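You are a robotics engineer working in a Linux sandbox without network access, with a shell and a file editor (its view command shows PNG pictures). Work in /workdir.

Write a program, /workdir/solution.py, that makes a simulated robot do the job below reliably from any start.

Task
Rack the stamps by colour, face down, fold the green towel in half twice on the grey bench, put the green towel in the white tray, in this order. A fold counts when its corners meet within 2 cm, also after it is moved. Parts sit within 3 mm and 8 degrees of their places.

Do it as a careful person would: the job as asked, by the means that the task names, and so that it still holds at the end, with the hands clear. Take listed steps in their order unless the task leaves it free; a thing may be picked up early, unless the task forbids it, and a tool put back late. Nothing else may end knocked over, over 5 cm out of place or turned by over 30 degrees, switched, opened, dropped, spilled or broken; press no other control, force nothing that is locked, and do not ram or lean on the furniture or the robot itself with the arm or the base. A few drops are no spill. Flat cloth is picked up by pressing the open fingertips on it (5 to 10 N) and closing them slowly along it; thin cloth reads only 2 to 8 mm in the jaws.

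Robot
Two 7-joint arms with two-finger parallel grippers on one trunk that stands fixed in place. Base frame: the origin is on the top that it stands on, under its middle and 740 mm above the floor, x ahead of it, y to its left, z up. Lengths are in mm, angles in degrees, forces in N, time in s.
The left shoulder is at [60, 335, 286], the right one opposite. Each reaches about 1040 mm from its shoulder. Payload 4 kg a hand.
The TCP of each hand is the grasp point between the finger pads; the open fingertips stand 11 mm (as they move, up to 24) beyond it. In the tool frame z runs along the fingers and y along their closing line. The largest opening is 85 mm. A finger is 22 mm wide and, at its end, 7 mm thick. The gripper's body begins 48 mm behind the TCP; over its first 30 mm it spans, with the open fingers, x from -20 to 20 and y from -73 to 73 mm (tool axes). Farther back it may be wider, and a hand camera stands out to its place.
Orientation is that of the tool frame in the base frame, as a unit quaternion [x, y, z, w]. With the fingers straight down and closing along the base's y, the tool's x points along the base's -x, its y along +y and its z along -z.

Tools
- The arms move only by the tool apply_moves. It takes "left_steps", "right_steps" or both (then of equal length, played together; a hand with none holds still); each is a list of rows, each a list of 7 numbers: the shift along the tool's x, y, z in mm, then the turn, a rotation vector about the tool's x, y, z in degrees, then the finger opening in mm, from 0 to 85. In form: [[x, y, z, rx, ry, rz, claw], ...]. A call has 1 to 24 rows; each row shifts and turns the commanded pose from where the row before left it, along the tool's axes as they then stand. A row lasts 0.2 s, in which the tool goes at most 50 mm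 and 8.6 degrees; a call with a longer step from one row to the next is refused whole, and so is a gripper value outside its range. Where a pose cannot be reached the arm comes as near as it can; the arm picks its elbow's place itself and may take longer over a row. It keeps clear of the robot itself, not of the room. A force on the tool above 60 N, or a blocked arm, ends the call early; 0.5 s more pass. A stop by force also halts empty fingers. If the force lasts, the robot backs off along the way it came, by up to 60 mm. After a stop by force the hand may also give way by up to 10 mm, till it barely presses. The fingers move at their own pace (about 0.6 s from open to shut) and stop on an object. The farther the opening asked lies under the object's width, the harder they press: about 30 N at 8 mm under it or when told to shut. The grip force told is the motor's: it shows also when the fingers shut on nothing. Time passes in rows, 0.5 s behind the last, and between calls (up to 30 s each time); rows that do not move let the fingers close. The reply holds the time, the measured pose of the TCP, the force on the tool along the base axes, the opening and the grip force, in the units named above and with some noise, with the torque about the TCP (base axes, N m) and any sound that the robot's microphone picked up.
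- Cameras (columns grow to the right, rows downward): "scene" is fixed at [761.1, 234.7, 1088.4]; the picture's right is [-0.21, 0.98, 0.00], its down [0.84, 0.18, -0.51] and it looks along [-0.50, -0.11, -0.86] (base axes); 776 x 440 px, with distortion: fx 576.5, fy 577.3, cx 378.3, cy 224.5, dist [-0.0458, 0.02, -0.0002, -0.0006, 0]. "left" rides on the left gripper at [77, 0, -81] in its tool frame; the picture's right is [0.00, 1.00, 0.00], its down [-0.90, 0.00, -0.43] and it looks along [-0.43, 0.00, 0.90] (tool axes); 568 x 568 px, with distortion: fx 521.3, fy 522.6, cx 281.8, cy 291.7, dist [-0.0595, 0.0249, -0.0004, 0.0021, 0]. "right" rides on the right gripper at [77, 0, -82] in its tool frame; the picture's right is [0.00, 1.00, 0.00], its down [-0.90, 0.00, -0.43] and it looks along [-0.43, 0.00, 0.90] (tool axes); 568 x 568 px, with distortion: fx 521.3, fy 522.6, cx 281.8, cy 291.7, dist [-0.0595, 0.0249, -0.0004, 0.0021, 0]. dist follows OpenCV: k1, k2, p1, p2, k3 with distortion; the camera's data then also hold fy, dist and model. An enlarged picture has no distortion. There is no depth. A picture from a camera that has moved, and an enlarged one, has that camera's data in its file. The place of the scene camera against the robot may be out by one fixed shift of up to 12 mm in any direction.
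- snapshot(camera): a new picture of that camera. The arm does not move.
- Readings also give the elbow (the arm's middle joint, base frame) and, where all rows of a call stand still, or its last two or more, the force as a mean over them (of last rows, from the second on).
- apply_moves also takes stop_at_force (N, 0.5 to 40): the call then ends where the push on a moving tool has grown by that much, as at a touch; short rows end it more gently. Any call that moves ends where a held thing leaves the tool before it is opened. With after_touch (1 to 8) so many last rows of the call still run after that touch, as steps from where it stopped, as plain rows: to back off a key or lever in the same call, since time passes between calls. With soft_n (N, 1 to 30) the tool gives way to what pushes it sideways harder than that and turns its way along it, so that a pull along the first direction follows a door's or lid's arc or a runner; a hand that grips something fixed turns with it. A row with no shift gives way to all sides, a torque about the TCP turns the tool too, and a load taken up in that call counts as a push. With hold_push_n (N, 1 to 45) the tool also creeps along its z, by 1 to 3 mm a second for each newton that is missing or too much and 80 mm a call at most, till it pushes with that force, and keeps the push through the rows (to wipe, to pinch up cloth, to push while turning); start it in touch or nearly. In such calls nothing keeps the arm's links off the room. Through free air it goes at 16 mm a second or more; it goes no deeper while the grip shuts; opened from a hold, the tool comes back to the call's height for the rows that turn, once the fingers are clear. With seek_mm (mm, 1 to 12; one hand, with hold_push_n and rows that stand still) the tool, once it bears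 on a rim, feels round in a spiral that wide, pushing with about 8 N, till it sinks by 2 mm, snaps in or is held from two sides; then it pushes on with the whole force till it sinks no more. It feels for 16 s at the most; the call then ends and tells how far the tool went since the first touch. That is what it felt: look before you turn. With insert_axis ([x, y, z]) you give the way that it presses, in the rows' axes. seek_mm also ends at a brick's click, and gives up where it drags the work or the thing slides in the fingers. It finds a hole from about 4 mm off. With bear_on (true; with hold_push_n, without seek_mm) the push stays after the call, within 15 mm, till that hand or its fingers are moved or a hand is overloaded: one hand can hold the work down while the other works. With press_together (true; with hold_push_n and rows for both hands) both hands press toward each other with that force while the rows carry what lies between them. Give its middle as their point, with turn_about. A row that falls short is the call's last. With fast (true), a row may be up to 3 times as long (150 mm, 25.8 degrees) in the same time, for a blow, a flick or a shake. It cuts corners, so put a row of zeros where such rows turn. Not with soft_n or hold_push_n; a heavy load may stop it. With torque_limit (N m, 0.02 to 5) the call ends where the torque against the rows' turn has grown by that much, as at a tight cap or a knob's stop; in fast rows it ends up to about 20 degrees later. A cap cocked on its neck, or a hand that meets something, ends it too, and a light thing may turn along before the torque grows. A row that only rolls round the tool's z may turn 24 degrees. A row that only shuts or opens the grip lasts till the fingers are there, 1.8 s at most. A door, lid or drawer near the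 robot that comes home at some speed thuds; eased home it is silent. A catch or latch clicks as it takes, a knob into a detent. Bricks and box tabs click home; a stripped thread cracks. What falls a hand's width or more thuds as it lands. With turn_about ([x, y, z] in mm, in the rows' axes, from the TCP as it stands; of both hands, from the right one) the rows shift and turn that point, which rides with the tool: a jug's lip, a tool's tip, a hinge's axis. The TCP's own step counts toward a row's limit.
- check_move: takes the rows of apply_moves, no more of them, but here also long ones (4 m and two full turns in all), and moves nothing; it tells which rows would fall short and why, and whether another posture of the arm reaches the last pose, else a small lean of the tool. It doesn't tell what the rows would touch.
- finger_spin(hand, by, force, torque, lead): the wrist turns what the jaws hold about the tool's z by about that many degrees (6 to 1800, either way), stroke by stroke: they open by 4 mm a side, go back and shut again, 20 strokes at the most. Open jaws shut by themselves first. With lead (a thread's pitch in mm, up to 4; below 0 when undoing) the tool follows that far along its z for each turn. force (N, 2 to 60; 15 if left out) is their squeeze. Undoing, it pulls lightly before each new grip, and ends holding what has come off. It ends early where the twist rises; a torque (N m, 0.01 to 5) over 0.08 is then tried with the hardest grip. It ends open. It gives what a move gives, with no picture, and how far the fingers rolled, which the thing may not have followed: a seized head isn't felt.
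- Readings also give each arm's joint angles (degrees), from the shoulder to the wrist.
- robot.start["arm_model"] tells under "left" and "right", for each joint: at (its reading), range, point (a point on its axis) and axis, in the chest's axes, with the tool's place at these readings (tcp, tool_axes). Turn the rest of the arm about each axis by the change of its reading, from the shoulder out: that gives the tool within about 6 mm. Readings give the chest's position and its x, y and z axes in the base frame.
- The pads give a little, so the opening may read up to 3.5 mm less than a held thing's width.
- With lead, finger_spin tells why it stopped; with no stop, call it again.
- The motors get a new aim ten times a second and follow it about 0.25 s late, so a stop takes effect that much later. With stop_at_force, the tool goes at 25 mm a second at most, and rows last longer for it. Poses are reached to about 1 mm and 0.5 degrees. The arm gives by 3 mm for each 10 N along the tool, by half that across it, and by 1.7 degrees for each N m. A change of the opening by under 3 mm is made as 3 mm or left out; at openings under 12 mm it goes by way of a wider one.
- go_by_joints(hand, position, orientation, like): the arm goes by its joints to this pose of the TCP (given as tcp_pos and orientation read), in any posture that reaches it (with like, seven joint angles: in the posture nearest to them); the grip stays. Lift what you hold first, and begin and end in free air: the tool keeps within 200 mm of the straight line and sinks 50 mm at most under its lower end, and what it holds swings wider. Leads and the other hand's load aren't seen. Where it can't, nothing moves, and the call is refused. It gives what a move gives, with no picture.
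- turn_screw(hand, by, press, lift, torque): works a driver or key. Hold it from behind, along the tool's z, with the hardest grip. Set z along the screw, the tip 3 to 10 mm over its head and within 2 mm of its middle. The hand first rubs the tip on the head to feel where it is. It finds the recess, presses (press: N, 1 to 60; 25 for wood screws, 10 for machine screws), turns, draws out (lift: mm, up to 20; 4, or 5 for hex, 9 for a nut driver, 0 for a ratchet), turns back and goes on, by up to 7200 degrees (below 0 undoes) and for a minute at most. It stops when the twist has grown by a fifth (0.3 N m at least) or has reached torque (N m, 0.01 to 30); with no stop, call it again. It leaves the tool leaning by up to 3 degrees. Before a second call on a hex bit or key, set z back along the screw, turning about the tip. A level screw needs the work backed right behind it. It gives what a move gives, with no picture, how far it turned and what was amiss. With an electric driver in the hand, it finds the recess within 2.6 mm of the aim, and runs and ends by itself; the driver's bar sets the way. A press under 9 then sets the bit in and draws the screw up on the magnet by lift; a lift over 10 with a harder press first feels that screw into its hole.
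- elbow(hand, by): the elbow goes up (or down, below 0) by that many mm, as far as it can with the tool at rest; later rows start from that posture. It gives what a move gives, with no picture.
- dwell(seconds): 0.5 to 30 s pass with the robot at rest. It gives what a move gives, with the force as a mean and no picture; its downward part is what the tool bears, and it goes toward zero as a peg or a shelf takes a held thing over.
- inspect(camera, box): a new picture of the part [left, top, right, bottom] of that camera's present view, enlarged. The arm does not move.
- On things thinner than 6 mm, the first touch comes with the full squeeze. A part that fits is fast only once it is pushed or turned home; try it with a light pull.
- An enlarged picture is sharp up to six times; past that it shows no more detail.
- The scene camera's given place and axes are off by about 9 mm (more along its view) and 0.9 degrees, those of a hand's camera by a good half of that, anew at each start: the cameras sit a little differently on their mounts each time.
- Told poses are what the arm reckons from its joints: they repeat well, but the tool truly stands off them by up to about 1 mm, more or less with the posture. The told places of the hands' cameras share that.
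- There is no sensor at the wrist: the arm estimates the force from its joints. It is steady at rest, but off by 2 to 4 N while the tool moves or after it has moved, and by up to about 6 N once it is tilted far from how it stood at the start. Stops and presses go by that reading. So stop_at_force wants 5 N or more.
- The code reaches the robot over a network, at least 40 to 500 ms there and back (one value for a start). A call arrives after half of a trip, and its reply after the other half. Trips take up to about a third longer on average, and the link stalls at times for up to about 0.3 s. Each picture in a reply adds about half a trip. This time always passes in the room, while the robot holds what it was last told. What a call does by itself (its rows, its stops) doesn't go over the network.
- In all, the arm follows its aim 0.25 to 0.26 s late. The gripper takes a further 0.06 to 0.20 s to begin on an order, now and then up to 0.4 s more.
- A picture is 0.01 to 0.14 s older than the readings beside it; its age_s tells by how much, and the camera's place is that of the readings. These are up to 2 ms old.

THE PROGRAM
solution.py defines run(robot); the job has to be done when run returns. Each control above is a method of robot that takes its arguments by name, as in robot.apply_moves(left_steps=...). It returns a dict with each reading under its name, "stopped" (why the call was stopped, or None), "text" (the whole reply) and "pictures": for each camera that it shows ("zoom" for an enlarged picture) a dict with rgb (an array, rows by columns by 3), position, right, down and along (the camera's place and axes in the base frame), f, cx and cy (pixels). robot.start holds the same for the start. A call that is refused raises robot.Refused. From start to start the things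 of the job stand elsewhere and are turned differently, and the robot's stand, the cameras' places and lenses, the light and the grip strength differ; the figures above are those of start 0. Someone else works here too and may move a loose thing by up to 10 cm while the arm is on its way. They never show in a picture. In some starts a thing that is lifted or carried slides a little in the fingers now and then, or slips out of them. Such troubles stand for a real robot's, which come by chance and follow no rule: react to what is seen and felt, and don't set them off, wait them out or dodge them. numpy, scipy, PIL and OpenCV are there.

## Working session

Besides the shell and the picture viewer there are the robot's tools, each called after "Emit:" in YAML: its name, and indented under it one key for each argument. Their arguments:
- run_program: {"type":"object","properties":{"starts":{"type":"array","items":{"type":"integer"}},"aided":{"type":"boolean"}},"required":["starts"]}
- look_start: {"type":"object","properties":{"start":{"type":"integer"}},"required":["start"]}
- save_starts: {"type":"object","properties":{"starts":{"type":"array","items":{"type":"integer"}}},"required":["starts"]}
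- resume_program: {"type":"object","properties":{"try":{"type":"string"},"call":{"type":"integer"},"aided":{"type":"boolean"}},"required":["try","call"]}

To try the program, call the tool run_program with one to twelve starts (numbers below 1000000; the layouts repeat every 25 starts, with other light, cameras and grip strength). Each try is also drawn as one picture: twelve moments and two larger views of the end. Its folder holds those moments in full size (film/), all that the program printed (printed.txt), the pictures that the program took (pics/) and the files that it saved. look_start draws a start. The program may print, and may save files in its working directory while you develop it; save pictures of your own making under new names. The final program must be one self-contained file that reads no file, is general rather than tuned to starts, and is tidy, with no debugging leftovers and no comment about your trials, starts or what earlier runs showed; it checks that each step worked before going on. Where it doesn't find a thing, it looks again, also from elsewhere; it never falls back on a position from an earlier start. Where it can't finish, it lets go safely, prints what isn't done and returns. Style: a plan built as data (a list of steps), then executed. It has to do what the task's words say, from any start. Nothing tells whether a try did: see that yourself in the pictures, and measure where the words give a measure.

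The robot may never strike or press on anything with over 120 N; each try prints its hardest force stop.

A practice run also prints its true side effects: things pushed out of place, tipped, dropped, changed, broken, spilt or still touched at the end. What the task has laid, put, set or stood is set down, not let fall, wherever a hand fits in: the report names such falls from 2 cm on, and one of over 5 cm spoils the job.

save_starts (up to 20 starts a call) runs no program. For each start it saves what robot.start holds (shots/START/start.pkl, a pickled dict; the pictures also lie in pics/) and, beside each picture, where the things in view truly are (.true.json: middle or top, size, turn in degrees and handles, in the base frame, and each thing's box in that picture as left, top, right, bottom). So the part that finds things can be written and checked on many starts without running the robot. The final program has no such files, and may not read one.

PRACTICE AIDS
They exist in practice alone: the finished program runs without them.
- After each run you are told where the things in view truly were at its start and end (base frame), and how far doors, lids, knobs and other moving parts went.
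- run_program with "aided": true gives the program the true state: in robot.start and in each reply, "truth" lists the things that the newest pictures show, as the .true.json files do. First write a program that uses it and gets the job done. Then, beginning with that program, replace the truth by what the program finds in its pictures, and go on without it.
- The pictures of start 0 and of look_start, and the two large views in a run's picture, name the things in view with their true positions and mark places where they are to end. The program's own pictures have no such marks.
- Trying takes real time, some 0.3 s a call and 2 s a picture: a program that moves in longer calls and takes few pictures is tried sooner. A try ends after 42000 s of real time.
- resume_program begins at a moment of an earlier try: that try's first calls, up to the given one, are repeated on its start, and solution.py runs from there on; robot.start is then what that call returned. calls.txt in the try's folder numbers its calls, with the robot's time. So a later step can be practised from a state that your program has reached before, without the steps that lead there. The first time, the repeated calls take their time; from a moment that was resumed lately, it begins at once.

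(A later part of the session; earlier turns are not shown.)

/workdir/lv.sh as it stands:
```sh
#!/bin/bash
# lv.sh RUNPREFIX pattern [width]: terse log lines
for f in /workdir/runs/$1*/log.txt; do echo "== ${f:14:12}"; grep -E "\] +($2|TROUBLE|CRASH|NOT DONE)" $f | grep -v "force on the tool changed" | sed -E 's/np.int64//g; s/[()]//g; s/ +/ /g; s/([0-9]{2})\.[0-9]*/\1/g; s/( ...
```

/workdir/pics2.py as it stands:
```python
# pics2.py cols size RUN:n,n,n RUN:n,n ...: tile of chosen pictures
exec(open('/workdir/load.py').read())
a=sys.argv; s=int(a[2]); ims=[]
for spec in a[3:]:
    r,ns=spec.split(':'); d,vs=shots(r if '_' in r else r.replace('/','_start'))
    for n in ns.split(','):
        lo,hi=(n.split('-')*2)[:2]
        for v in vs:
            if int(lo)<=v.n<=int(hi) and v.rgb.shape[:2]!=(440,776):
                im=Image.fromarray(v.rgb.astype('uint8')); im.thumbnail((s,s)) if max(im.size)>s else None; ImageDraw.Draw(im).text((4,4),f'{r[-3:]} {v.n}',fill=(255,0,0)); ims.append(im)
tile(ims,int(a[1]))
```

Emit:
run_program:
  starts: [336,337,338,339,340,341,342,343,344,345,346,347]
  aided: true

```text
start 336: the program ran to its end; ended at 885 s after 513 calls; force stops 0; side effects: none; picture: runs/070_start336/film.png
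truly, at the start (base frame, mm): red clay stamp middle [379.0, 21.0, 25.0], turned 39.0 degrees; orange clay stamp middle [219.0, -219.0, 25.0], turned 178.0 degrees; yellow clay stamp middle [418.0, -142.0, 25.0], turned 92.0 degrees; green clay stamp middle [225.0, 56.0, 25.0], turned 176.0 degrees; blue clay stamp middle [243.0, -175.0, 25.0], turned 121.0 degrees; purple clay stamp middle [286.0, -94.0, 25.0], turned 87.0 degrees; pink clay stamp middle [306.0, -179.0, 25.0], turned -109.0 degrees; white clay stamp middle [226.0, -130.0, 25.0], turned -160.0 degrees; black clay stamp middle [272.0, -18.0, 25.0], turned 20.0 degrees; green towel middle [122.0, 140.0, 19.0], its own corners [[227.0, 203.0, 1.0], [136.0, 174.0, 1.0], [-5.0, 187.0, 1.0], [126.0, 10.0, 1.0]], 28% lying open; towel tray top [250.0, 510.0, 4.0], turned 90.0 degrees
truly, at the end (base frame, mm): red clay stamp middle [96.0, -214.0, 33.0], turned 84.0 degrees; orange clay stamp middle [96.0, -170.0, 33.0], turned 163.0 degrees; yellow clay stamp middle [96.0, -126.0, 33.0], turned 92.0 degrees; green clay stamp middle [140.0, -213.0, 33.0], turned -169.0 degrees; blue clay stamp middle [141.0, -170.0, 33.0], turned 137.0 degrees; purple clay stamp middle [139.0, -126.0, 33.0], turned 71.0 degrees; pink clay stamp middle [183.0, -214.0, 33.0], turned -124.0 degrees; white clay stamp middle [184.0, -171.0, 33.0], turned -161.0 degrees; black clay stamp middle [184.0, -126.0, 33.0], turned 20.0 degrees; green towel middle [261.0, 507.0, 8.0], its own corners [[333.0, 599.0, 7.0], [337.0, 593.0, 7.0], [332.0, 601.0, 5.0], [330.0, 601.0, 10.0]], 27% lying open; grey bench top [100.0, 150.0, 0.0], turned 90.0 degrees; towel tray top [250.0, 510.0, 4.0], turned 90.0 degrees; white tray middle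 [250.0, 510.0, 15.0], turned 90.0 degrees

start 337: the program ran to its end; ended at 883 s after 525 calls; force stops 0; side effects: none; picture: runs/070_start337/film.png
truly, at the start (base frame, mm): red clay stamp middle [382.0, -82.0, 25.0], turned -93.0 degrees; orange clay stamp middle [306.0, -110.0, 25.0], turned -127.0 degrees; yellow clay stamp middle [387.0, -182.0, 25.0], turned -127.0 degrees; green clay stamp middle [255.0, -56.0, 25.0], turned 97.0 degrees; blue clay stamp middle [270.0, -207.0, 25.0], turned 76.0 degrees; purple clay stamp middle [234.0, -294.0, 25.0], turned -47.0 degrees; pink clay stamp middle [343.0, -248.0, 25.0], turned 112.0 degrees; white clay stamp middle [327.0, -166.0, 25.0], turned -27.0 degrees; black clay stamp middle [231.0, -127.0, 25.0], turned -55.0 degrees; green towel middle [197.0, 190.0, 22.0], its own corners [[298.0, 252.0, 1.0], [200.0, 219.0, 1.0], [59.0, 237.0, 1.0], [157.0, 43.0, 1.0]], 28% lying open; grey bench top [100.0, 150.0, 0.0], turned 90.0 degrees; towel tray top [250.0, 510.0, 4.0], turned 90.0 degrees
truly, at the end (base frame, mm): red clay stamp middle [96.0, -214.0, 33.0], turned -138.0 degrees; orange clay stamp middle [96.0, -171.0, 33.0], turned -111.0 degrees; yellow clay stamp middle [95.0, -126.0, 33.0], turned -127.0 degrees; green clay stamp middle [140.0, -215.0, 33.0], turned -143.0 degrees; blue clay stamp middle [140.0, -170.0, 33.0], turned 76.0 degrees; purple clay stamp middle [140.0, -127.0, 33.0], turned -48.0 degrees; pink clay stamp middle [184.0, -215.0, 33.0], turned 98.0 degrees; white clay stamp middle [184.0, -170.0, 33.0], turned -28.0 degrees; black clay stamp middle [184.0, -127.0, 33.0], turned -53.0 degrees; green towel middle [259.0, 509.0,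 8.0], its own corners [[333.0, 600.0, 11.0], [334.0, 596.0, 7.0], [329.0, 602.0, 5.0], [328.0, 603.0, 11.0]], 27% lying open; grey bench top [100.0, 150.0, 0.0], turned 90.0 degrees; towel tray top [250.0, 510.0, 4.0], turned 90.0 degrees; white tray middle [250.0, 510.0, 15.0], turned 90.0 degrees
take the towel by a short side: stopped in row 5 (left hand): the held thing left the tool; the commanded pose is now the measured one

start 338: the program ran to its end; ended at 973 s after 524 calls; force stops 0; side effects: none; picture: runs/070_start338/film.png
truly, at the start (base frame, mm): red clay stamp middle [337.0, -38.0, 25.0], turned -29.0 degrees; orange clay stamp middle [75.0, -256.0, 25.0], turned -54.0 degrees; yellow clay stamp middle [268.0, -307.0, 25.0], turned 21.0 degrees; green clay stamp middle [229.0, -112.0, 25.0], turned -45.0 degrees; blue clay stamp middle [226.0, -226.0, 25.0], turned 64.0 degrees; purple clay stamp middle [323.0, -157.0, 25.0], turned 66.0 degrees; pink clay stamp middle [367.0, -250.0, 25.0], turned 57.0 degrees; white clay stamp middle [240.0, -163.0, 25.0], turned 125.0 degrees; black clay stamp middle [240.0, 18.0, 25.0], turned -5.0 degrees; green towel middle [179.0, 123.0, 20.0], its own corners [[291.0, 185.0, 1.0], [193.0, 156.0, 1.0], [12.0, 123.0, 1.0], [120.0, 16.0, 1.0]], 27% lying open; grey bench top [100.0, 150.0, 0.0], turned 90.0 degrees; towel tray top [250.0, 510.0, 4.0], turned 90.0 degrees
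truly, at the end (base frame, mm): red clay stamp middle [97.0, -214.0, 33.0], turned 31.0 degrees; orange clay stamp middle [75.0, -256.0, 25.0], turned -54.0 degrees; yellow clay stamp middle [95.0, -127.0, 33.0], turned 35.0 degrees; green clay stamp middle [140.0, -213.0, 33.0], turned 60.0 degrees; blue clay stamp middle [140.0, -170.0, 33.0], turned 79.0 degrees; purple clay stamp middle [140.0, -127.0, 33.0], turned 51.0 degrees; pink clay stamp middle [184.0, -215.0, 33.0], turned 56.0 degrees; white clay stamp middle [184.0, -170.0, 33.0], turned 125.0 degrees; black clay stamp middle [184.0, -126.0, 33.0], turned -5.0 degrees; green towel middle [179.0, 123.0, 20.0], its own corners [[291.0, 185.0, 1.0], [193.0, 156.0, 1.0], [12.0, 123.0, 1.0], [120.0, 16.0, 1.0]], 27% lying open; grey bench top [100.0, 150.0, 0.0], turned 90.0 degrees; towel tray top [250.0, 510.0, 4.0], turned 90.0 degrees
check the rack: not in the rack: orange stamp
while letting go: it found no way there; nothing moved
check the rack: not in the rack: orange stamp
while letting go: the fingers met something beside the stamp
check the rack: not in the rack: orange stamp
while letting go: the fingers met something beside the stamp
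check the rack: not in the rack: orange stamp
while letting go: the fingers met something beside the stamp

start 339: the program ran to its end; ended at 947 s after 528 calls; force stops 0; side effects: none; picture: runs/070_start339/film.png
truly, at the start (base frame, mm): red clay stamp middle [355.0, -64.0, 25.0], turned -43.0 degrees; orange clay stamp middle [178.0, -294.0, 25.0], turned -168.0 degrees; yellow clay stamp middle [302.0, -68.0, 25.0], turned 75.0 degrees; green clay stamp middle [218.0, -116.0, 25.0], turned 174.0 degrees; blue clay stamp middle [204.0, -59.0, 25.0], turned 80.0 degrees; purple clay stamp middle [341.0, -181.0, 25.0], turned 127.0 degrees; pink clay stamp middle [356.0, -286.0, 25.0], turned -174.0 degrees; white clay stamp middle [231.0, -243.0, 25.0], turned -6.0 degrees; black clay stamp middle [355.0, 6.0, 25.0], turned 54.0 degrees; green towel middle [200.0, 170.0, 17.0], its own corners [[277.0, 265.0, 1.0], [185.0, 202.0, 1.0], [48.0, 164.0, 1.0], [248.0, 22.0, 1.0]], 31% lying open; grey bench top [100.0, 150.0, 0.0], turned 90.0 degrees; towel tray top [250.0, 510.0, 4.0], turned 90.0 degrees
truly, at the end (base frame, mm): red clay stamp middle [96.0, -214.0, 33.0], turned -88.0 degrees; orange clay stamp middle [96.0, -171.0, 33.0], turned -168.0 degrees; yellow clay stamp middle [96.0, -126.0, 33.0], turned 60.0 degrees; green clay stamp middle [140.0, -215.0, 33.0], turned 171.0 degrees; blue clay stamp middle [140.0, -170.0, 33.0], turned 80.0 degrees; purple clay stamp middle [140.0, -127.0, 33.0], turned 127.0 degrees; pink clay stamp middle [183.0, -214.0, 33.0], turned 110.0 degrees; white clay stamp middle [184.0, -169.0, 33.0], turned -6.0 degrees; black clay stamp middle [184.0, -126.0, 33.0], turned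 54.0 degrees; green towel middle [258.0, 506.0, 8.0], its own corners [[327.0, 600.0, 11.0], [328.0, 598.0, 6.0], [325.0, 603.0, 5.0], [324.0, 603.0, 12.0]], 26% lying open; grey bench top [100.0, 150.0, 0.0], turned 90.0 degrees; towel tray top [250.0, 510.0, 4.0], turned 90.0 degrees; white tray middle [250.0, 510.0, 15.0], turned 90.0 degrees

start 340: the program ran to its end; ended at 857 s after 530 calls; force stops 0; side effects: none; picture: runs/070_start340/film.png
truly, at the start (base frame, mm): red clay stamp middle [283.0, -9.0, 25.0], turned -23.0 degrees; orange clay stamp middle [226.0, -230.0, 25.0], turned 119.0 degrees; yellow clay stamp middle [268.0, -311.0, 25.0], turned 6.0 degrees; green clay stamp middle [243.0, -69.0, 25.0], turned 113.0 degrees; blue clay stamp middle [218.0, -139.0, 25.0], turned -168.0 degrees; purple clay stamp middle [359.0, -152.0, 25.0], turned 55.0 degrees; pink clay stamp middle [409.0, -131.0, 25.0], turned 70.0 degrees; white clay stamp middle [407.0, -176.0, 25.0], turned -153.0 degrees; black clay stamp middle [325.0, -48.0, 25.0], turned 3.0 degrees; green towel middle [161.0, 199.0, 23.0], its own corners [[286.0, 245.0, 6.0], [169.0, 243.0, 1.0], [57.0, 271.0, 5.0], [109.0, 70.0, 1.0]], 26% lying open; towel tray top [250.0, 510.0, 4.0], turned 90.0 degrees
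truly, at the end (base frame, mm): red clay stamp middle [96.0, -213.0, 33.0], turned -68.0 degrees; orange clay stamp middle [96.0, -170.0, 33.0], turned 133.0 degrees; yellow clay stamp middle [96.0, -126.0, 33.0], turned -9.0 degrees; green clay stamp middle [140.0, -213.0, 33.0], turned 98.0 degrees; blue clay stamp middle [140.0, -170.0, 33.0], turned -168.0 degrees; purple clay stamp middle [139.0, -126.0, 33.0], turned -35.0 degrees; pink clay stamp middle [184.0, -214.0, 33.0], turned 71.0 degrees; white clay stamp middle [184.0, -169.0, 33.0], turned -153.0 degrees; black clay stamp middle [184.0, -125.0, 33.0], turned 17.0 degrees; green towel middle [262.0, 506.0, 8.0], its own corners [[330.0, 598.0, 9.0], [334.0, 597.0, 7.0], [330.0, 604.0, 5.0], [328.0, 603.0, 9.0]], 27% lying open; grey bench top [100.0, 150.0, 0.0], turned 90.0 degrees; towel tray top [250.0, 510.0, 4.0], turned 90.0 degrees; white tray middle [250.0, 510.0, 15.0], turned 90.0 degrees

start 341: the program ran to its end; ended at 957 s after 600 calls; force stops 0; side effects: none; picture: runs/070_start341/film.png
truly, at the start (base frame, mm): red clay stamp middle [316.0, -28.0, 25.0], turned -74.0 degrees; orange clay stamp middle [303.0, -355.0, 25.0], turned -172.0 degrees; yellow clay stamp middle [405.0, -93.0, 25.0], turned 117.0 degrees; green clay stamp middle [223.0, -42.0, 25.0], turned -82.0 degrees; blue clay stamp middle [276.0, -136.0, 25.0], turned -15.0 degrees; purple clay stamp middle [378.0, -177.0, 25.0], turned 110.0 degrees; pink clay stamp middle [344.0, -308.0, 25.0], turned -135.0 degrees; white clay stamp middle [191.0, -300.0, 25.0], turned 89.0 degrees; black clay stamp middle [317.0, -101.0, 25.0], turned -80.0 degrees; green towel middle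 [175.0, 174.0, 21.0], its own corners [[259.0, 277.0, 1.0], [177.0, 217.0, 1.0], [30.0, 185.0, 12.0], [186.0, 86.0, 1.0]], 25% lying open; towel tray top [250.0, 510.0, 4.0], turned 90.0 degrees
truly, at the end (base frame, mm): red clay stamp middle [96.0, -214.0, 33.0], turned -14.0 degrees; orange clay stamp middle [97.0, -170.0, 33.0], turned -172.0 degrees; yellow clay stamp middle [96.0, -126.0, 33.0], turned 117.0 degrees; green clay stamp middle [140.0, -213.0, 33.0], turned -112.0 degrees; blue clay stamp middle [140.0, -170.0, 33.0], turned 0.0 degrees; purple clay stamp middle [141.0, -125.0, 33.0], turned 110.0 degrees; pink clay stamp middle [184.0, -213.0, 33.0], turned 150.0 degrees; white clay stamp middle [184.0, -169.0, 33.0], turned 89.0 degrees; black clay stamp middle [184.0, -125.0, 33.0], turned -95.0 degrees; green towel middle [264.0, 509.0, 9.0], its own corners [[334.0, 601.0, 8.0], [345.0, 592.0, 5.0], [329.0, 604.0, 6.0], [336.0, 596.0, 11.0]], 26% lying open; grey bench top [100.0, 150.0, 0.0], turned 90.0 degrees; towel tray top [250.0, 510.0, 4.0], turned 90.0 degrees; white tray middle [250.0, 510.0, 15.0], turned 90.0 degrees
take the towel by a short side: the towel's short side does not lie free

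start 342: the program ran to its end; ended at 2983 s after 1521 calls; force stops 0; side effects: none; picture: runs/070_start342/film.png
truly, at the start (base frame, mm): red clay stamp middle [338.0, -52.0, 25.0], turned 16.0 degrees; orange clay stamp middle [176.0, -295.0, 25.0], turned -108.0 degrees; yellow clay stamp middle [336.0, -246.0, 25.0], turned 160.0 degrees; green clay stamp middle [222.0, 15.0, 25.0], turned 88.0 degrees; blue clay stamp middle [381.0, -101.0, 25.0], turned 72.0 degrees; purple clay stamp middle [220.0, -213.0, 25.0], turned 91.0 degrees; pink clay stamp middle [402.0, -274.0, 25.0], turned 95.0 degrees; white clay stamp middle [310.0, -374.0, 25.0], turned -58.0 degrees; black clay stamp middle [282.0, -140.0, 25.0], turned 61.0 degrees; green towel middle [209.0, 184.0, 18.0], its own corners [[318.0, 251.0, 1.0], [208.0, 225.0, 1.0], [61.0, 228.0, 9.0], [128.0, 68.0, 1.0]], 28% lying open; grey bench top [100.0, 150.0, 0.0], turned 90.0 degrees; towel tray top [250.0, 510.0, 4.0], turned 90.0 degrees
truly, at the end (base frame, mm): red clay stamp middle [96.0, -214.0, 33.0], turned -29.0 degrees; orange clay stamp middle [96.0, -170.0, 33.0], turned -108.0 degrees; yellow clay stamp middle [96.0, -126.0, 33.0], turned 161.0 degrees; green clay stamp middle [139.0, -214.0, 33.0], turned 103.0 degrees; blue clay stamp middle [140.0, -170.0, 33.0], turned 72.0 degrees; purple clay stamp middle [139.0, -125.0, 33.0], turned 91.0 degrees; pink clay stamp middle [184.0, -213.0, 33.0], turned 5.0 degrees; white clay stamp middle [184.0, -169.0, 33.0], turned -162.0 degrees; black clay stamp middle [184.0, -125.0, 33.0], turned 76.0 degrees; green towel middle [261.0, 510.0, 9.0], its own corners [[330.0, 604.0, 15.0], [331.0,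 605.0, 5.0], [340.0, 594.0, 11.0], [329.0, 573.0, 12.0]], 27% lying open; grey bench top [100.0, 150.0, 0.0], turned 90.0 degrees; towel tray top [250.0, 510.0, 4.0], turned 90.0 degrees; white tray middle [250.0, 510.0, 15.0], turned 90.0 degrees
spread the towel: the towel does not lie flat
spread the towel: the towel does not lie flat
lay half of the towel down: a corner of the towel is rolled up
lay half of the towel down: a corner of the towel is rolled up
lay half of the towel down: a corner of the towel is rolled up
find the towel's flat side: the towel does not come smooth
lay half of the towel down: a corner of the towel is rolled up
lay half of the towel down: a corner of the towel is rolled up
lay half of the towel down: a corner of the towel is rolled up
find the towel's flat side: the towel does not come smooth
spread the towel: the towel does not lie flat
take the towel by a short side: the towel's short side does not lie free
take the towel by a short side: no free corner of the towel is to be seen
take the towel by a short side: no free corner of the towel is to be seen
spread the towel: the towel does not lie flat
lay half of the towel down: a corner of the towel is rolled up
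lay half of the towel down: the towel does not lie down straight
lay half of the towel down: the towel does not lie down straight

start 343: the program ran to its end; ended at 883 s after 552 calls; force stops 0; side effects: none; picture: runs/070_start343/film.png
truly, at the start (base frame, mm): red clay stamp middle [265.0, -38.0, 25.0], turned -86.0 degrees; orange clay stamp middle [240.0, -220.0, 25.0], turned 74.0 degrees; yellow clay stamp middle [371.0, -77.0, 25.0], turned -107.0 degrees; green clay stamp middle [179.0, -42.0, 25.0], turned -139.0 degrees; blue clay stamp middle [220.0, -168.0, 25.0], turned -106.0 degrees; purple clay stamp middle [335.0, -133.0, 25.0], turned 101.0 degrees; pink clay stamp middle [292.0, -298.0, 25.0], turned 121.0 degrees; white clay stamp middle [196.0, -345.0, 25.0], turned -14.0 degrees; black clay stamp middle [274.0, -137.0, 25.0], turned -11.0 degrees; green towel middle [160.0, 160.0, 19.0], its own corners [[250.0, 249.0, 1.0], [161.0, 201.0, 1.0], [11.0, 178.0, 1.0], [166.0, 1.0, 1.0]], 30% lying open; grey bench top [100.0, 150.0, 0.0], turned 90.0 degrees; towel tray top [250.0, 510.0, 4.0], turned 90.0 degrees
truly, at the end (base frame, mm): red clay stamp middle [96.0, -214.0, 33.0], turned -131.0 degrees; orange clay stamp middle [97.0, -170.0, 33.0], turned 88.0 degrees; yellow clay stamp middle [96.0, -125.0, 33.0], turned -108.0 degrees; green clay stamp middle [141.0, -214.0, 33.0], turned -35.0 degrees; blue clay stamp middle [140.0, -170.0, 33.0], turned -106.0 degrees; purple clay stamp middle [140.0, -127.0, 33.0], turned 101.0 degrees; pink clay stamp middle [184.0, -214.0, 33.0], turned 124.0 degrees; white clay stamp middle [184.0, -171.0, 33.0], turned -74.0 degrees; black clay stamp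 middle [184.0, -125.0, 33.0], turned -11.0 degrees; green towel middle [261.0, 507.0, 8.0], its own corners [[334.0, 599.0, 7.0], [334.0, 599.0, 6.0], [330.0, 602.0, 5.0], [330.0, 601.0, 9.0]], 26% lying open; grey bench top [100.0, 150.0, 0.0], turned 90.0 degrees; towel tray top [250.0, 510.0, 4.0], turned 90.0 degrees; white tray middle [250.0, 510.0, 15.0], turned 90.0 degrees

start 344: the program ran to its end; ended at 854 s after 522 calls; force stops 0; side effects: none; picture: runs/070_start344/film.png
truly, at the start (base frame, mm): red clay stamp middle [283.0, 29.0, 25.0], turned 32.0 degrees; orange clay stamp middle [161.0, -307.0, 25.0], turned 65.0 degrees; yellow clay stamp middle [325.0, -60.0, 25.0], turned 92.0 degrees; green clay stamp middle [265.0, -22.0, 25.0], turned 91.0 degrees; blue clay stamp middle [228.0, -160.0, 25.0], turned -40.0 degrees; purple clay stamp middle [391.0, -76.0, 25.0], turned 120.0 degrees; pink clay stamp middle [401.0, -144.0, 25.0], turned 8.0 degrees; white clay stamp middle [377.0, -252.0, 25.0], turned -52.0 degrees; black clay stamp middle [380.0, -30.0, 25.0], turned 19.0 degrees; green towel middle [198.0, 180.0, 18.0], its own corners [[293.0, 256.0, 1.0], [191.0, 213.0, 1.0], [45.0, 202.0, 7.0], [142.0, 63.0, 1.0]], 24% lying open; grey bench top [100.0, 150.0, 0.0], turned 90.0 degrees; towel tray top [250.0, 510.0, 4.0], turned 90.0 degrees
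truly, at the end (base frame, mm): red clay stamp middle [96.0, -214.0, 33.0], turned 80.0 degrees; orange clay stamp middle [96.0, -169.0, 33.0], turned 65.0 degrees; yellow clay stamp middle [96.0, -126.0, 33.0], turned 75.0 degrees; green clay stamp middle [140.0, -215.0, 33.0], turned -165.0 degrees; blue clay stamp middle [140.0, -169.0, 33.0], turned -40.0 degrees; purple clay stamp middle [140.0, -126.0, 33.0], turned 120.0 degrees; pink clay stamp middle [184.0, -214.0, 33.0], turned 7.0 degrees; white clay stamp middle [184.0, -170.0, 33.0], turned -37.0 degrees; black clay stamp middle [184.0, -126.0, 33.0], turned 18.0 degrees; green towel middle [262.0, 504.0, 8.0], its own corners [[333.0, 599.0, 9.0], [332.0, 597.0, 6.0], [331.0, 600.0, 5.0], [326.0, 603.0, 14.0]], 27% lying open; grey bench top [100.0, 150.0, 0.0], turned 90.0 degrees; towel tray top [250.0, 510.0, 4.0], turned 90.0 degrees; white tray middle [250.0, 510.0, 15.0], turned 90.0 degrees
take the towel by a short side: the left hand has no hold of the towel

start 345: the program ran to its end; ended at 1090 s after 578 calls; force stops 0; side effects: none; picture: runs/070_start345/film.png
truly, at the start (base frame, mm): red clay stamp middle [404.0, -58.0, 25.0], turned 62.0 degrees; orange clay stamp middle [213.0, -247.0, 25.0], turned -27.0 degrees; yellow clay stamp middle [397.0, -170.0, 25.0], turned -81.0 degrees; green clay stamp middle [222.0, -106.0, 25.0], turned 131.0 degrees; blue clay stamp middle [225.0, -151.0, 25.0], turned -137.0 degrees; purple clay stamp middle [298.0, -206.0, 25.0], turned -80.0 degrees; pink clay stamp middle [375.0, -364.0, 25.0], turned 106.0 degrees; white clay stamp middle [385.0, -254.0, 25.0], turned 150.0 degrees; black clay stamp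 middle [352.0, -133.0, 25.0], turned 149.0 degrees; green towel middle [187.0, 153.0, 19.0], its own corners [[283.0, 218.0, 1.0], [162.0, 209.0, 1.0], [57.0, 199.0, 1.0], [165.0, -4.0, 1.0]], 30% lying open; grey bench top [100.0, 150.0, 0.0], turned 90.0 degrees; towel tray top [250.0, 510.0, 4.0], turned 90.0 degrees
truly, at the end (base frame, mm): red clay stamp middle [96.0, -214.0, 33.0], turned 16.0 degrees; orange clay stamp middle [96.0, -171.0, 33.0], turned -12.0 degrees; yellow clay stamp middle [97.0, -126.0, 33.0], turned -75.0 degrees; green clay stamp middle [140.0, -215.0, 33.0], turned -128.0 degrees; blue clay stamp middle [140.0, -170.0, 33.0], turned -138.0 degrees; purple clay stamp middle [140.0, -126.0, 33.0], turned -95.0 degrees; pink clay stamp middle [184.0, -214.0, 33.0], turned -16.0 degrees; white clay stamp middle [184.0, -170.0, 33.0], turned 90.0 degrees; black clay stamp middle [184.0, -126.0, 33.0], turned 164.0 degrees; green towel middle [261.0, 506.0, 9.0], its own corners [[327.0, 601.0, 14.0], [337.0, 589.0, 21.0], [331.0, 602.0, 5.0], [329.0, 600.0, 15.0]], 26% lying open; grey bench top [100.0, 150.0, 0.0], turned 90.0 degrees; towel tray top [250.0, 510.0, 4.0], turned 90.0 degrees; white tray middle [250.0, 510.0, 15.0], turned 90.0 degrees
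take the opposite corner: stopped in row 15 (right hand): the held thing left the tool; the commanded pose is now the measured one

start 346: the program ran to its end; ended at 936 s after 529 calls; force stops 0; side effects: none; picture: runs/070_start346/film.png
truly, at the start (base frame, mm): red clay stamp middle [410.0, -84.0, 25.0], turned -36.0 degrees; orange clay stamp middle [145.0, -282.0, 25.0], turned -45.0 degrees; yellow clay stamp middle [307.0, -147.0, 25.0], turned 100.0 degrees; green clay stamp middle [289.0, 38.0, 25.0], turned 37.0 degrees; blue clay stamp middle [261.0, -91.0, 25.0], turned -178.0 degrees; purple clay stamp middle [381.0, -168.0, 25.0], turned 79.0 degrees; pink clay stamp middle [321.0, -191.0, 25.0], turned -23.0 degrees; white clay stamp middle [264.0, -372.0, 25.0], turned 63.0 degrees; black clay stamp middle [218.0, 12.0, 25.0], turned 117.0 degrees; green towel middle [202.0, 169.0, 18.0], its own corners [[317.0, 224.0, 1.0], [219.0, 210.0, 1.0], [53.0, 237.0, 1.0], [157.0, 105.0, 31.0]], 23% lying open; towel tray top [250.0, 510.0, 4.0], turned 90.0 degrees; white tray middle [250.0, 510.0, 15.0], turned 90.0 degrees
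truly, at the end (base frame, mm): red clay stamp middle [96.0, -214.0, 33.0], turned -81.0 degrees; orange clay stamp middle [96.0, -170.0, 33.0], turned -90.0 degrees; yellow clay stamp middle [96.0, -125.0, 33.0], turned 86.0 degrees; green clay stamp middle [140.0, -215.0, 33.0], turned 52.0 degrees; blue clay stamp middle [141.0, -169.0, 33.0], turned -163.0 degrees; purple clay stamp middle [140.0, -126.0, 33.0], turned 78.0 degrees; pink clay stamp middle [184.0, -214.0, 33.0], turned -23.0 degrees; white clay stamp middle [184.0, -171.0, 33.0], turned -72.0 degrees; black clay stamp middle [184.0, -126.0, 33.0], turned 122.0 degrees; green towel middle [259.0, 508.0, 8.0], its own corners [[332.0, 600.0, 10.0], [332.0, 601.0, 5.0], [331.0, 598.0, 8.0], [337.0, 599.0, 10.0]], 26% lying open; grey bench top [100.0, 150.0, 0.0], turned 90.0 degrees; towel tray top [250.0, 510.0, 4.0], turned 90.0 degrees; white tray middle [250.0, 510.0, 15.0], turned 90.0 degrees

start 347: the program ran to its end; ended at 830 s after 520 calls; force stops 0; side effects: none; picture: runs/070_start347/film.png
truly, at the start (base frame, mm): red clay stamp middle [392.0, -22.0, 25.0], turned -122.0 degrees; orange clay stamp middle [311.0, -103.0, 25.0], turned 100.0 degrees; yellow clay stamp middle [399.0, -126.0, 25.0], turned -128.0 degrees; green clay stamp middle [267.0, -31.0, 25.0], turned -154.0 degrees; blue clay stamp middle [230.0, -119.0, 25.0], turned 37.0 degrees; purple clay stamp middle [333.0, -192.0, 25.0], turned 126.0 degrees; pink clay stamp middle [383.0, -203.0, 25.0], turned -155.0 degrees; white clay stamp middle [386.0, -246.0, 25.0], turned -172.0 degrees; black clay stamp middle [366.0, 53.0, 25.0], turned 178.0 degrees; green towel middle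 [169.0, 193.0, 20.0], its own corners [[220.0, 310.0, 2.0], [157.0, 240.0, 1.0], [21.0, 177.0, 1.0], [184.0, 107.0, 1.0]], 25% lying open; towel tray top [250.0, 510.0, 4.0], turned 90.0 degrees; white tray middle [250.0, 510.0, 15.0], turned 90.0 degrees
truly, at the end (base frame, mm): red clay stamp middle [95.0, -214.0, 33.0], turned 178.0 degrees; orange clay stamp middle [96.0, -170.0, 33.0], turned 115.0 degrees; yellow clay stamp middle [96.0, -126.0, 33.0], turned -126.0 degrees; green clay stamp middle [141.0, -213.0, 33.0], turned -49.0 degrees; blue clay stamp middle [140.0, -170.0, 33.0], turned 36.0 degrees; purple clay stamp middle [140.0, -127.0, 33.0], turned 111.0 degrees; pink clay stamp middle [184.0, -213.0, 33.0], turned -141.0 degrees; white clay stamp middle [184.0, -169.0, 33.0], turned -172.0 degrees; black clay stamp middle [184.0, -125.0, 33.0], turned 175.0 degrees; green towel middle [261.0, 507.0, 8.0], its own corners [[332.0, 601.0, 9.0], [332.0, 597.0, 8.0], [325.0, 604.0, 5.0], [330.0, 601.0, 11.0]], 26% lying open; grey bench top [100.0, 150.0, 0.0], turned 90.0 degrees; towel tray top [250.0, 510.0, 4.0], turned 90.0 degrees; white tray middle [250.0, 510.0, 15.0], turned 90.0 degrees
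```

```bash
cd /workdir; grep -E "survey|lying|TROUBLE|STEP" runs/070_start338/log.txt | cut -c1-230 | head -14; grep -h survey runs/0*_start{138,163,188,313}/log.txt | cut -c1-230 | head; for s in 341 345; do ./lv.sh 070_start$s 'ends|fold|laid|face|slid|sharp' 190 | tail -22; done
```

```text
[0 0.0s 0] STEP 0 find the rack
[23 41.8s 46] STEP 1 rack the stamps by colour, face down
[62 117.2s 147] survey {'green': (6, 5), 'blue': (7, 7), 'purple': (8, 7), 'white': (10, 7), 'red': (3, 6), 'black': (11, 6), 'yellow': (5, 4), 'pink': (9, 5)} 8 0
[266 433.6s 505] STEP 2 check the rack
[275 447.7s 519] TROUBLE check the rack not in the rack: orange stamp
[298 496.0s 579] lying orange stamp 0.06452938925859719 [  83. -257.   11.] 185 {'name': 'orange clay stamp', 'centre': [75.0, -256.0, 25.0], 'size': [22.0, 22.0, 50.0], 'yaw': -54.0, 'tilt': 0, 'foot_top_z': [0.0, 50.0]}
[301 509.3s 589] TROUBLE2 it found no way there; nothing moved
[301 509.3s 589] STEP 1 rack the stamps by colour, face down
[339 581.5s 670] survey {'green': (6, 4), 'blue': (7, 4), 'purple': (8, 2), 'white': (10, 5), 'red': (3, 3), 'black': (11, 4), 'yellow': (5, 2), 'pink': (9, 6)} 0 8
[339 581.5s 670] STEP 2 check the rack
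[348 599.8s 686] TROUBLE check the rack not in the rack: orange stamp
[370 647.4s 742] lying orange stamp 0.048607532835681005 [  82. -252.   11.] 225 {'name': 'orange clay stamp', 'centre': [75.0, -256.0, 25.0], 'size': [22.0, 22.0, 50.0], 'yaw': -54.0, 'tilt': 0, 'foot_top_z': [0.0, 50.0]}
[374 663.2s 754] TROUBLE2 the fingers met something beside the stamp
[374 663.2s 754] STEP 1 rack the stamps by colour, face down
[62 107.7s 154] survey {'green': (6, 5), 'blue': (7, 7), 'purple': (8, 8), 'white': (10, 7), 'red': (3, 6), 'black': (11, 6), 'yellow': (5, 4), 'pink': (9, 5), 'orange': (4, 1)} 9 0
[62 114.5s 153] survey {'green': (6, 5), 'red': (3, 6), 'blue': (7, 7), 'purple': (8, 7), 'white': (10, 7), 'black': (11, 6), 'yellow': (5, 4), 'pink': (9, 5), 'orange': (4, 1)} 9 0
[63 124.3s 191] survey {'green': (6, 6), 'blue': (7, 7), 'purple': (8, 8), 'white': (10, 7), 'red': (3, 8), 'black': (11, 7), 'yellow': (5, 4), 'pink': (9, 5), 'orange': (4, 1)} 9 0
[62 101.1s 153] survey {'green': (6, 5), 'blue': (7, 7), 'purple': (8, 8), 'white': (10, 6), 'red': (3, 5), 'black': (11, 6), 'yellow': (5, 4), 'pink': (9, 5)} 8 0
[333 490.8s 614] survey {'green': (6, 4), 'blue': (7, 4), 'purple': (8, 2), 'white': (10, 5), 'red': (3, 3), 'black': (11, 4), 'yellow': (5, 2), 'pink': (9, 6), 'orange': (4, 1)} 1 8
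[439 638.2s 802] survey {'green': (6, 2), 'blue': (7, 2), 'purple': (8, 1), 'white': (10, 3), 'red': (3, 2), 'black': (11, 2), 'yellow': (5, 1), 'pink': (9, 4), 'orange': (4, 2)} 1 8
468 sharp 105 6.4
468 sharp 92 3.5
480 slid {[462,213],[462,-77]} T[[329,-61,3],[310,228,7],[463,213,1],[457,-79,-5]]
483 face [[0.1,-2.8,-1.8],1.5,[0.7,-0.1,-3.3],1.5]
492 ends {[357,214],[349,-81]} 295 T[[349,-82,1],[356,212,4],[276,215,110],[276,-74,97]]
492 sharp 86 0.0
492 sharp 98 2.9
498 laid T[[349,-81,1],[357,212,3],[360,209,3],[344,-80,5]]
516 fold T[[448,118,1],[155,133,1],[158,132,3],[447,114,5]]
516 fold is -0.9 [-7.0 -2.8] 102
527 slid {[469,121],[463,-66]} T[[462,123,0],[166,131,2],[172,132,3],[466,117,1]]
530 face [[-0.8,-1.,3.7],2.9,[-0.5,-2.3,2.6],2.5]
538 ends {[386,126],[382,-57]} 183 T[[320,125,83],[386,125,1],[372,135,3],[319,119,91]]
538 sharp 105 0.9
538 sharp 100 2.4
543 laid T[[389,130,4],[395,123,1],[381,135,2],[393,124,6]]
547 fold T[[389,130,4],[395,123,1],[381,135,2],[393,124,6]]
547 fold is 1.8 [3.5 1.8] 108
557 slid {[473,123],[467,-62]} T[[466,127,4],[472,120,-2],[457,132,2],[470,121,5]]
570 face [[-2.4,-0.1,5.1],6.1,[-0.4,-2.4,6.4],4.0]
598 fold T[[334,601,8],[345,592,5],[329,604,6],[336,596,11]]
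598 fold is -0.9 [-0.4 -0.2] 104
442 sharp 94 1.0
442 sharp 86 0.4
452 slid {[460,213],[461,-75]} T[[352,-74,13],[327,187,2],[462,215,-3],[461,-76,-2]]
455 face [[1.4,-0.8,-0.2],2.0,[-3.3,0.3,4.6],2.0]
464 ends {[356,212],[358,-79]} 291 T[[355,-76,9],[355,214,1],[275,216,113],[274,-76,112]]
464 sharp 101 2.7
464 sharp 78 0.1
470 laid T[[358,-76,7],[355,217,1],[358,213,16],[360,-79,9]]
486 fold T[[444,120,5],[147,135,1],[153,138,16],[445,123,7]]
486 fold is 5.2 [1.6 -2.8] 103
497 slid {[462,123],[458,-67]} T[[461,123,4],[164,130,1],[170,132,14],[462,126,6]]
500 face [[-0.3,-0.9,5.7],2.8,[-4.4,2.,9.3],2.8]
508 ends {[367,144],[389,-50]} 196 T[[318,126,85],[371,130,20],[367,145,1],[317,125,91]]
508 sharp 101 8.9
513 laid T[[369,142,11],[378,133,13],[368,145,1],[372,142,13]]
518 fold T[[369,142,11],[378,133,13],[368,145,1],[372,142,13]]
518 fold is 5.7 [1.5 0.7] 108
529 slid {[472,126],[462,-65]} T[[462,128,9],[471,118,12],[461,131,1],[465,128,11]]
536 slid {[470,127],[467,-65]} T[[460,129,9],[469,119,11],[459,131,1],[463,129,11]]
548 face [[-0.3,-0.5,6.9],6.0,[-4.7,4.2,9.5],4.8]
576 fold T[[327,601,14],[337,589,21],[331,602,5],[329,600,15]]
576 fold is -4.2 [-2.1 1.4] 105
```

```bash
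cd /workdir && python3 pics2.py 4 450 070/338:24-64; cat src/20_stampvision.py | sed -n 50,104p
```

```text
    power = (np.abs(np.fft.rfft(values, axis=0) / 96) ** 2).sum(2).mean(1)
    return (power[petals] + power[2 * petals]) / (power[2:].sum() + 2), np.sqrt(power[petals])


def petal_shares(view, grid, counts):
    """For each number of petals, how much each place of a level raster looks like the centre of such a flower."""
    image = view.sample(grid.points)
    weight, angle = polar_kernel(6.2, 0.6, grid.cell)
    spread = (cv2.filter2D(image * image, -1, weight) - cv2.filter2D(image, -1, weight) ** 2).sum(2)
    kernels = [[weight * wave(n * angle) for wave in (np.cos, np.sin)] for n in counts]
    return np.array([sum((cv2.filter2D(image, -1, k - weight * k.sum()) ** 2).sum(2) for k in pair)
                     for pair in kernels]) * 2 / (spread + 40) * view.shows(grid.points, 8)


def fit_flower(view, start, petals):
    """The exact centre of a flower near a point."""
    fit = optimize.minimize(lambda shift: -rosette(view, start + at_height(shift, 0), petals)[0], (0, 0),
                            method="Nelder-Mead", options=dict(xatol=0.02, fatol=1, initial_simplex=0.3 * np.eye(3, 2)))
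    return start + at_height(fit.x, 0)


def find_flowers(view, grid):
    """The flower prints in a level raster, as (centre, number of petals, depth of contrast)."""
    counts = range(3, 13)
    shares = petal_shares(view, grid, counts)
    for at in peaks(shares.max(0), 0.25, 10 / grid.cell)[:40]:
        petals = counts[shares[(slice(None), *at)].argmax()]
        centre = fit_flower(view, grid.points[at], petals)
        share, depth = rosette(view, centre, petals)
        if share > 0.55 + 0.9 / petals:
            yield centre, petals, depth


def find_shaded_flower(view, near, petals, reach):
    """The likeliest centre of a known flower that lies in the fingers' shade, within reach of a point."""
    grid, view = Grid(near - reach - 10, near + reach + 10, near[2], 0.3), copy.copy(view)
    view.rgb = 150 * tint(view.rgb, 128).astype(np.float32)
    shares = petal_shares(view, grid, [petals])[0] * (length(grid.points - near) < reach)
    centres = [fit_flower(view, grid.points[at], petals) for at in peaks(shares, 0, 10)[:5]]
    return max(centres, default=near,
               key=lambda centre: np.prod(rosette(view, centre, petals)) * (1.5 * reach - length(centre - near)))


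def find_stamp_tops(view, grid):
    """The stamps that stand on their faces, known by the flowers on their backs: (centre, petals, colour)."""
    for centre, petals, depth in find_flowers(view, grid):
        outline = circle_points(centre, [8.8, 12.5])
        rim, outside = view.sample(outline).transpose(1, 0, 2)
        colour = np.median(rim, 0)
        uneven = np.percentile(length(rim - colour), 75)
        if (uneven < 25 + depth and view.shows(outline).all()
                and np.percentile(length(outside - rim), 70) > max(15, 1.5 * uneven)):
            yield centre, petals, colour

Traceback (most recent call last):
  File "/workdir/pics2.py", line 11, in <module>
    tile(ims,int(a[1]))
    ~~~~^^^^^^^^^^^^^^^
  File "<string>", line 22, in tile
ValueError: max() iterable argument is empty
```

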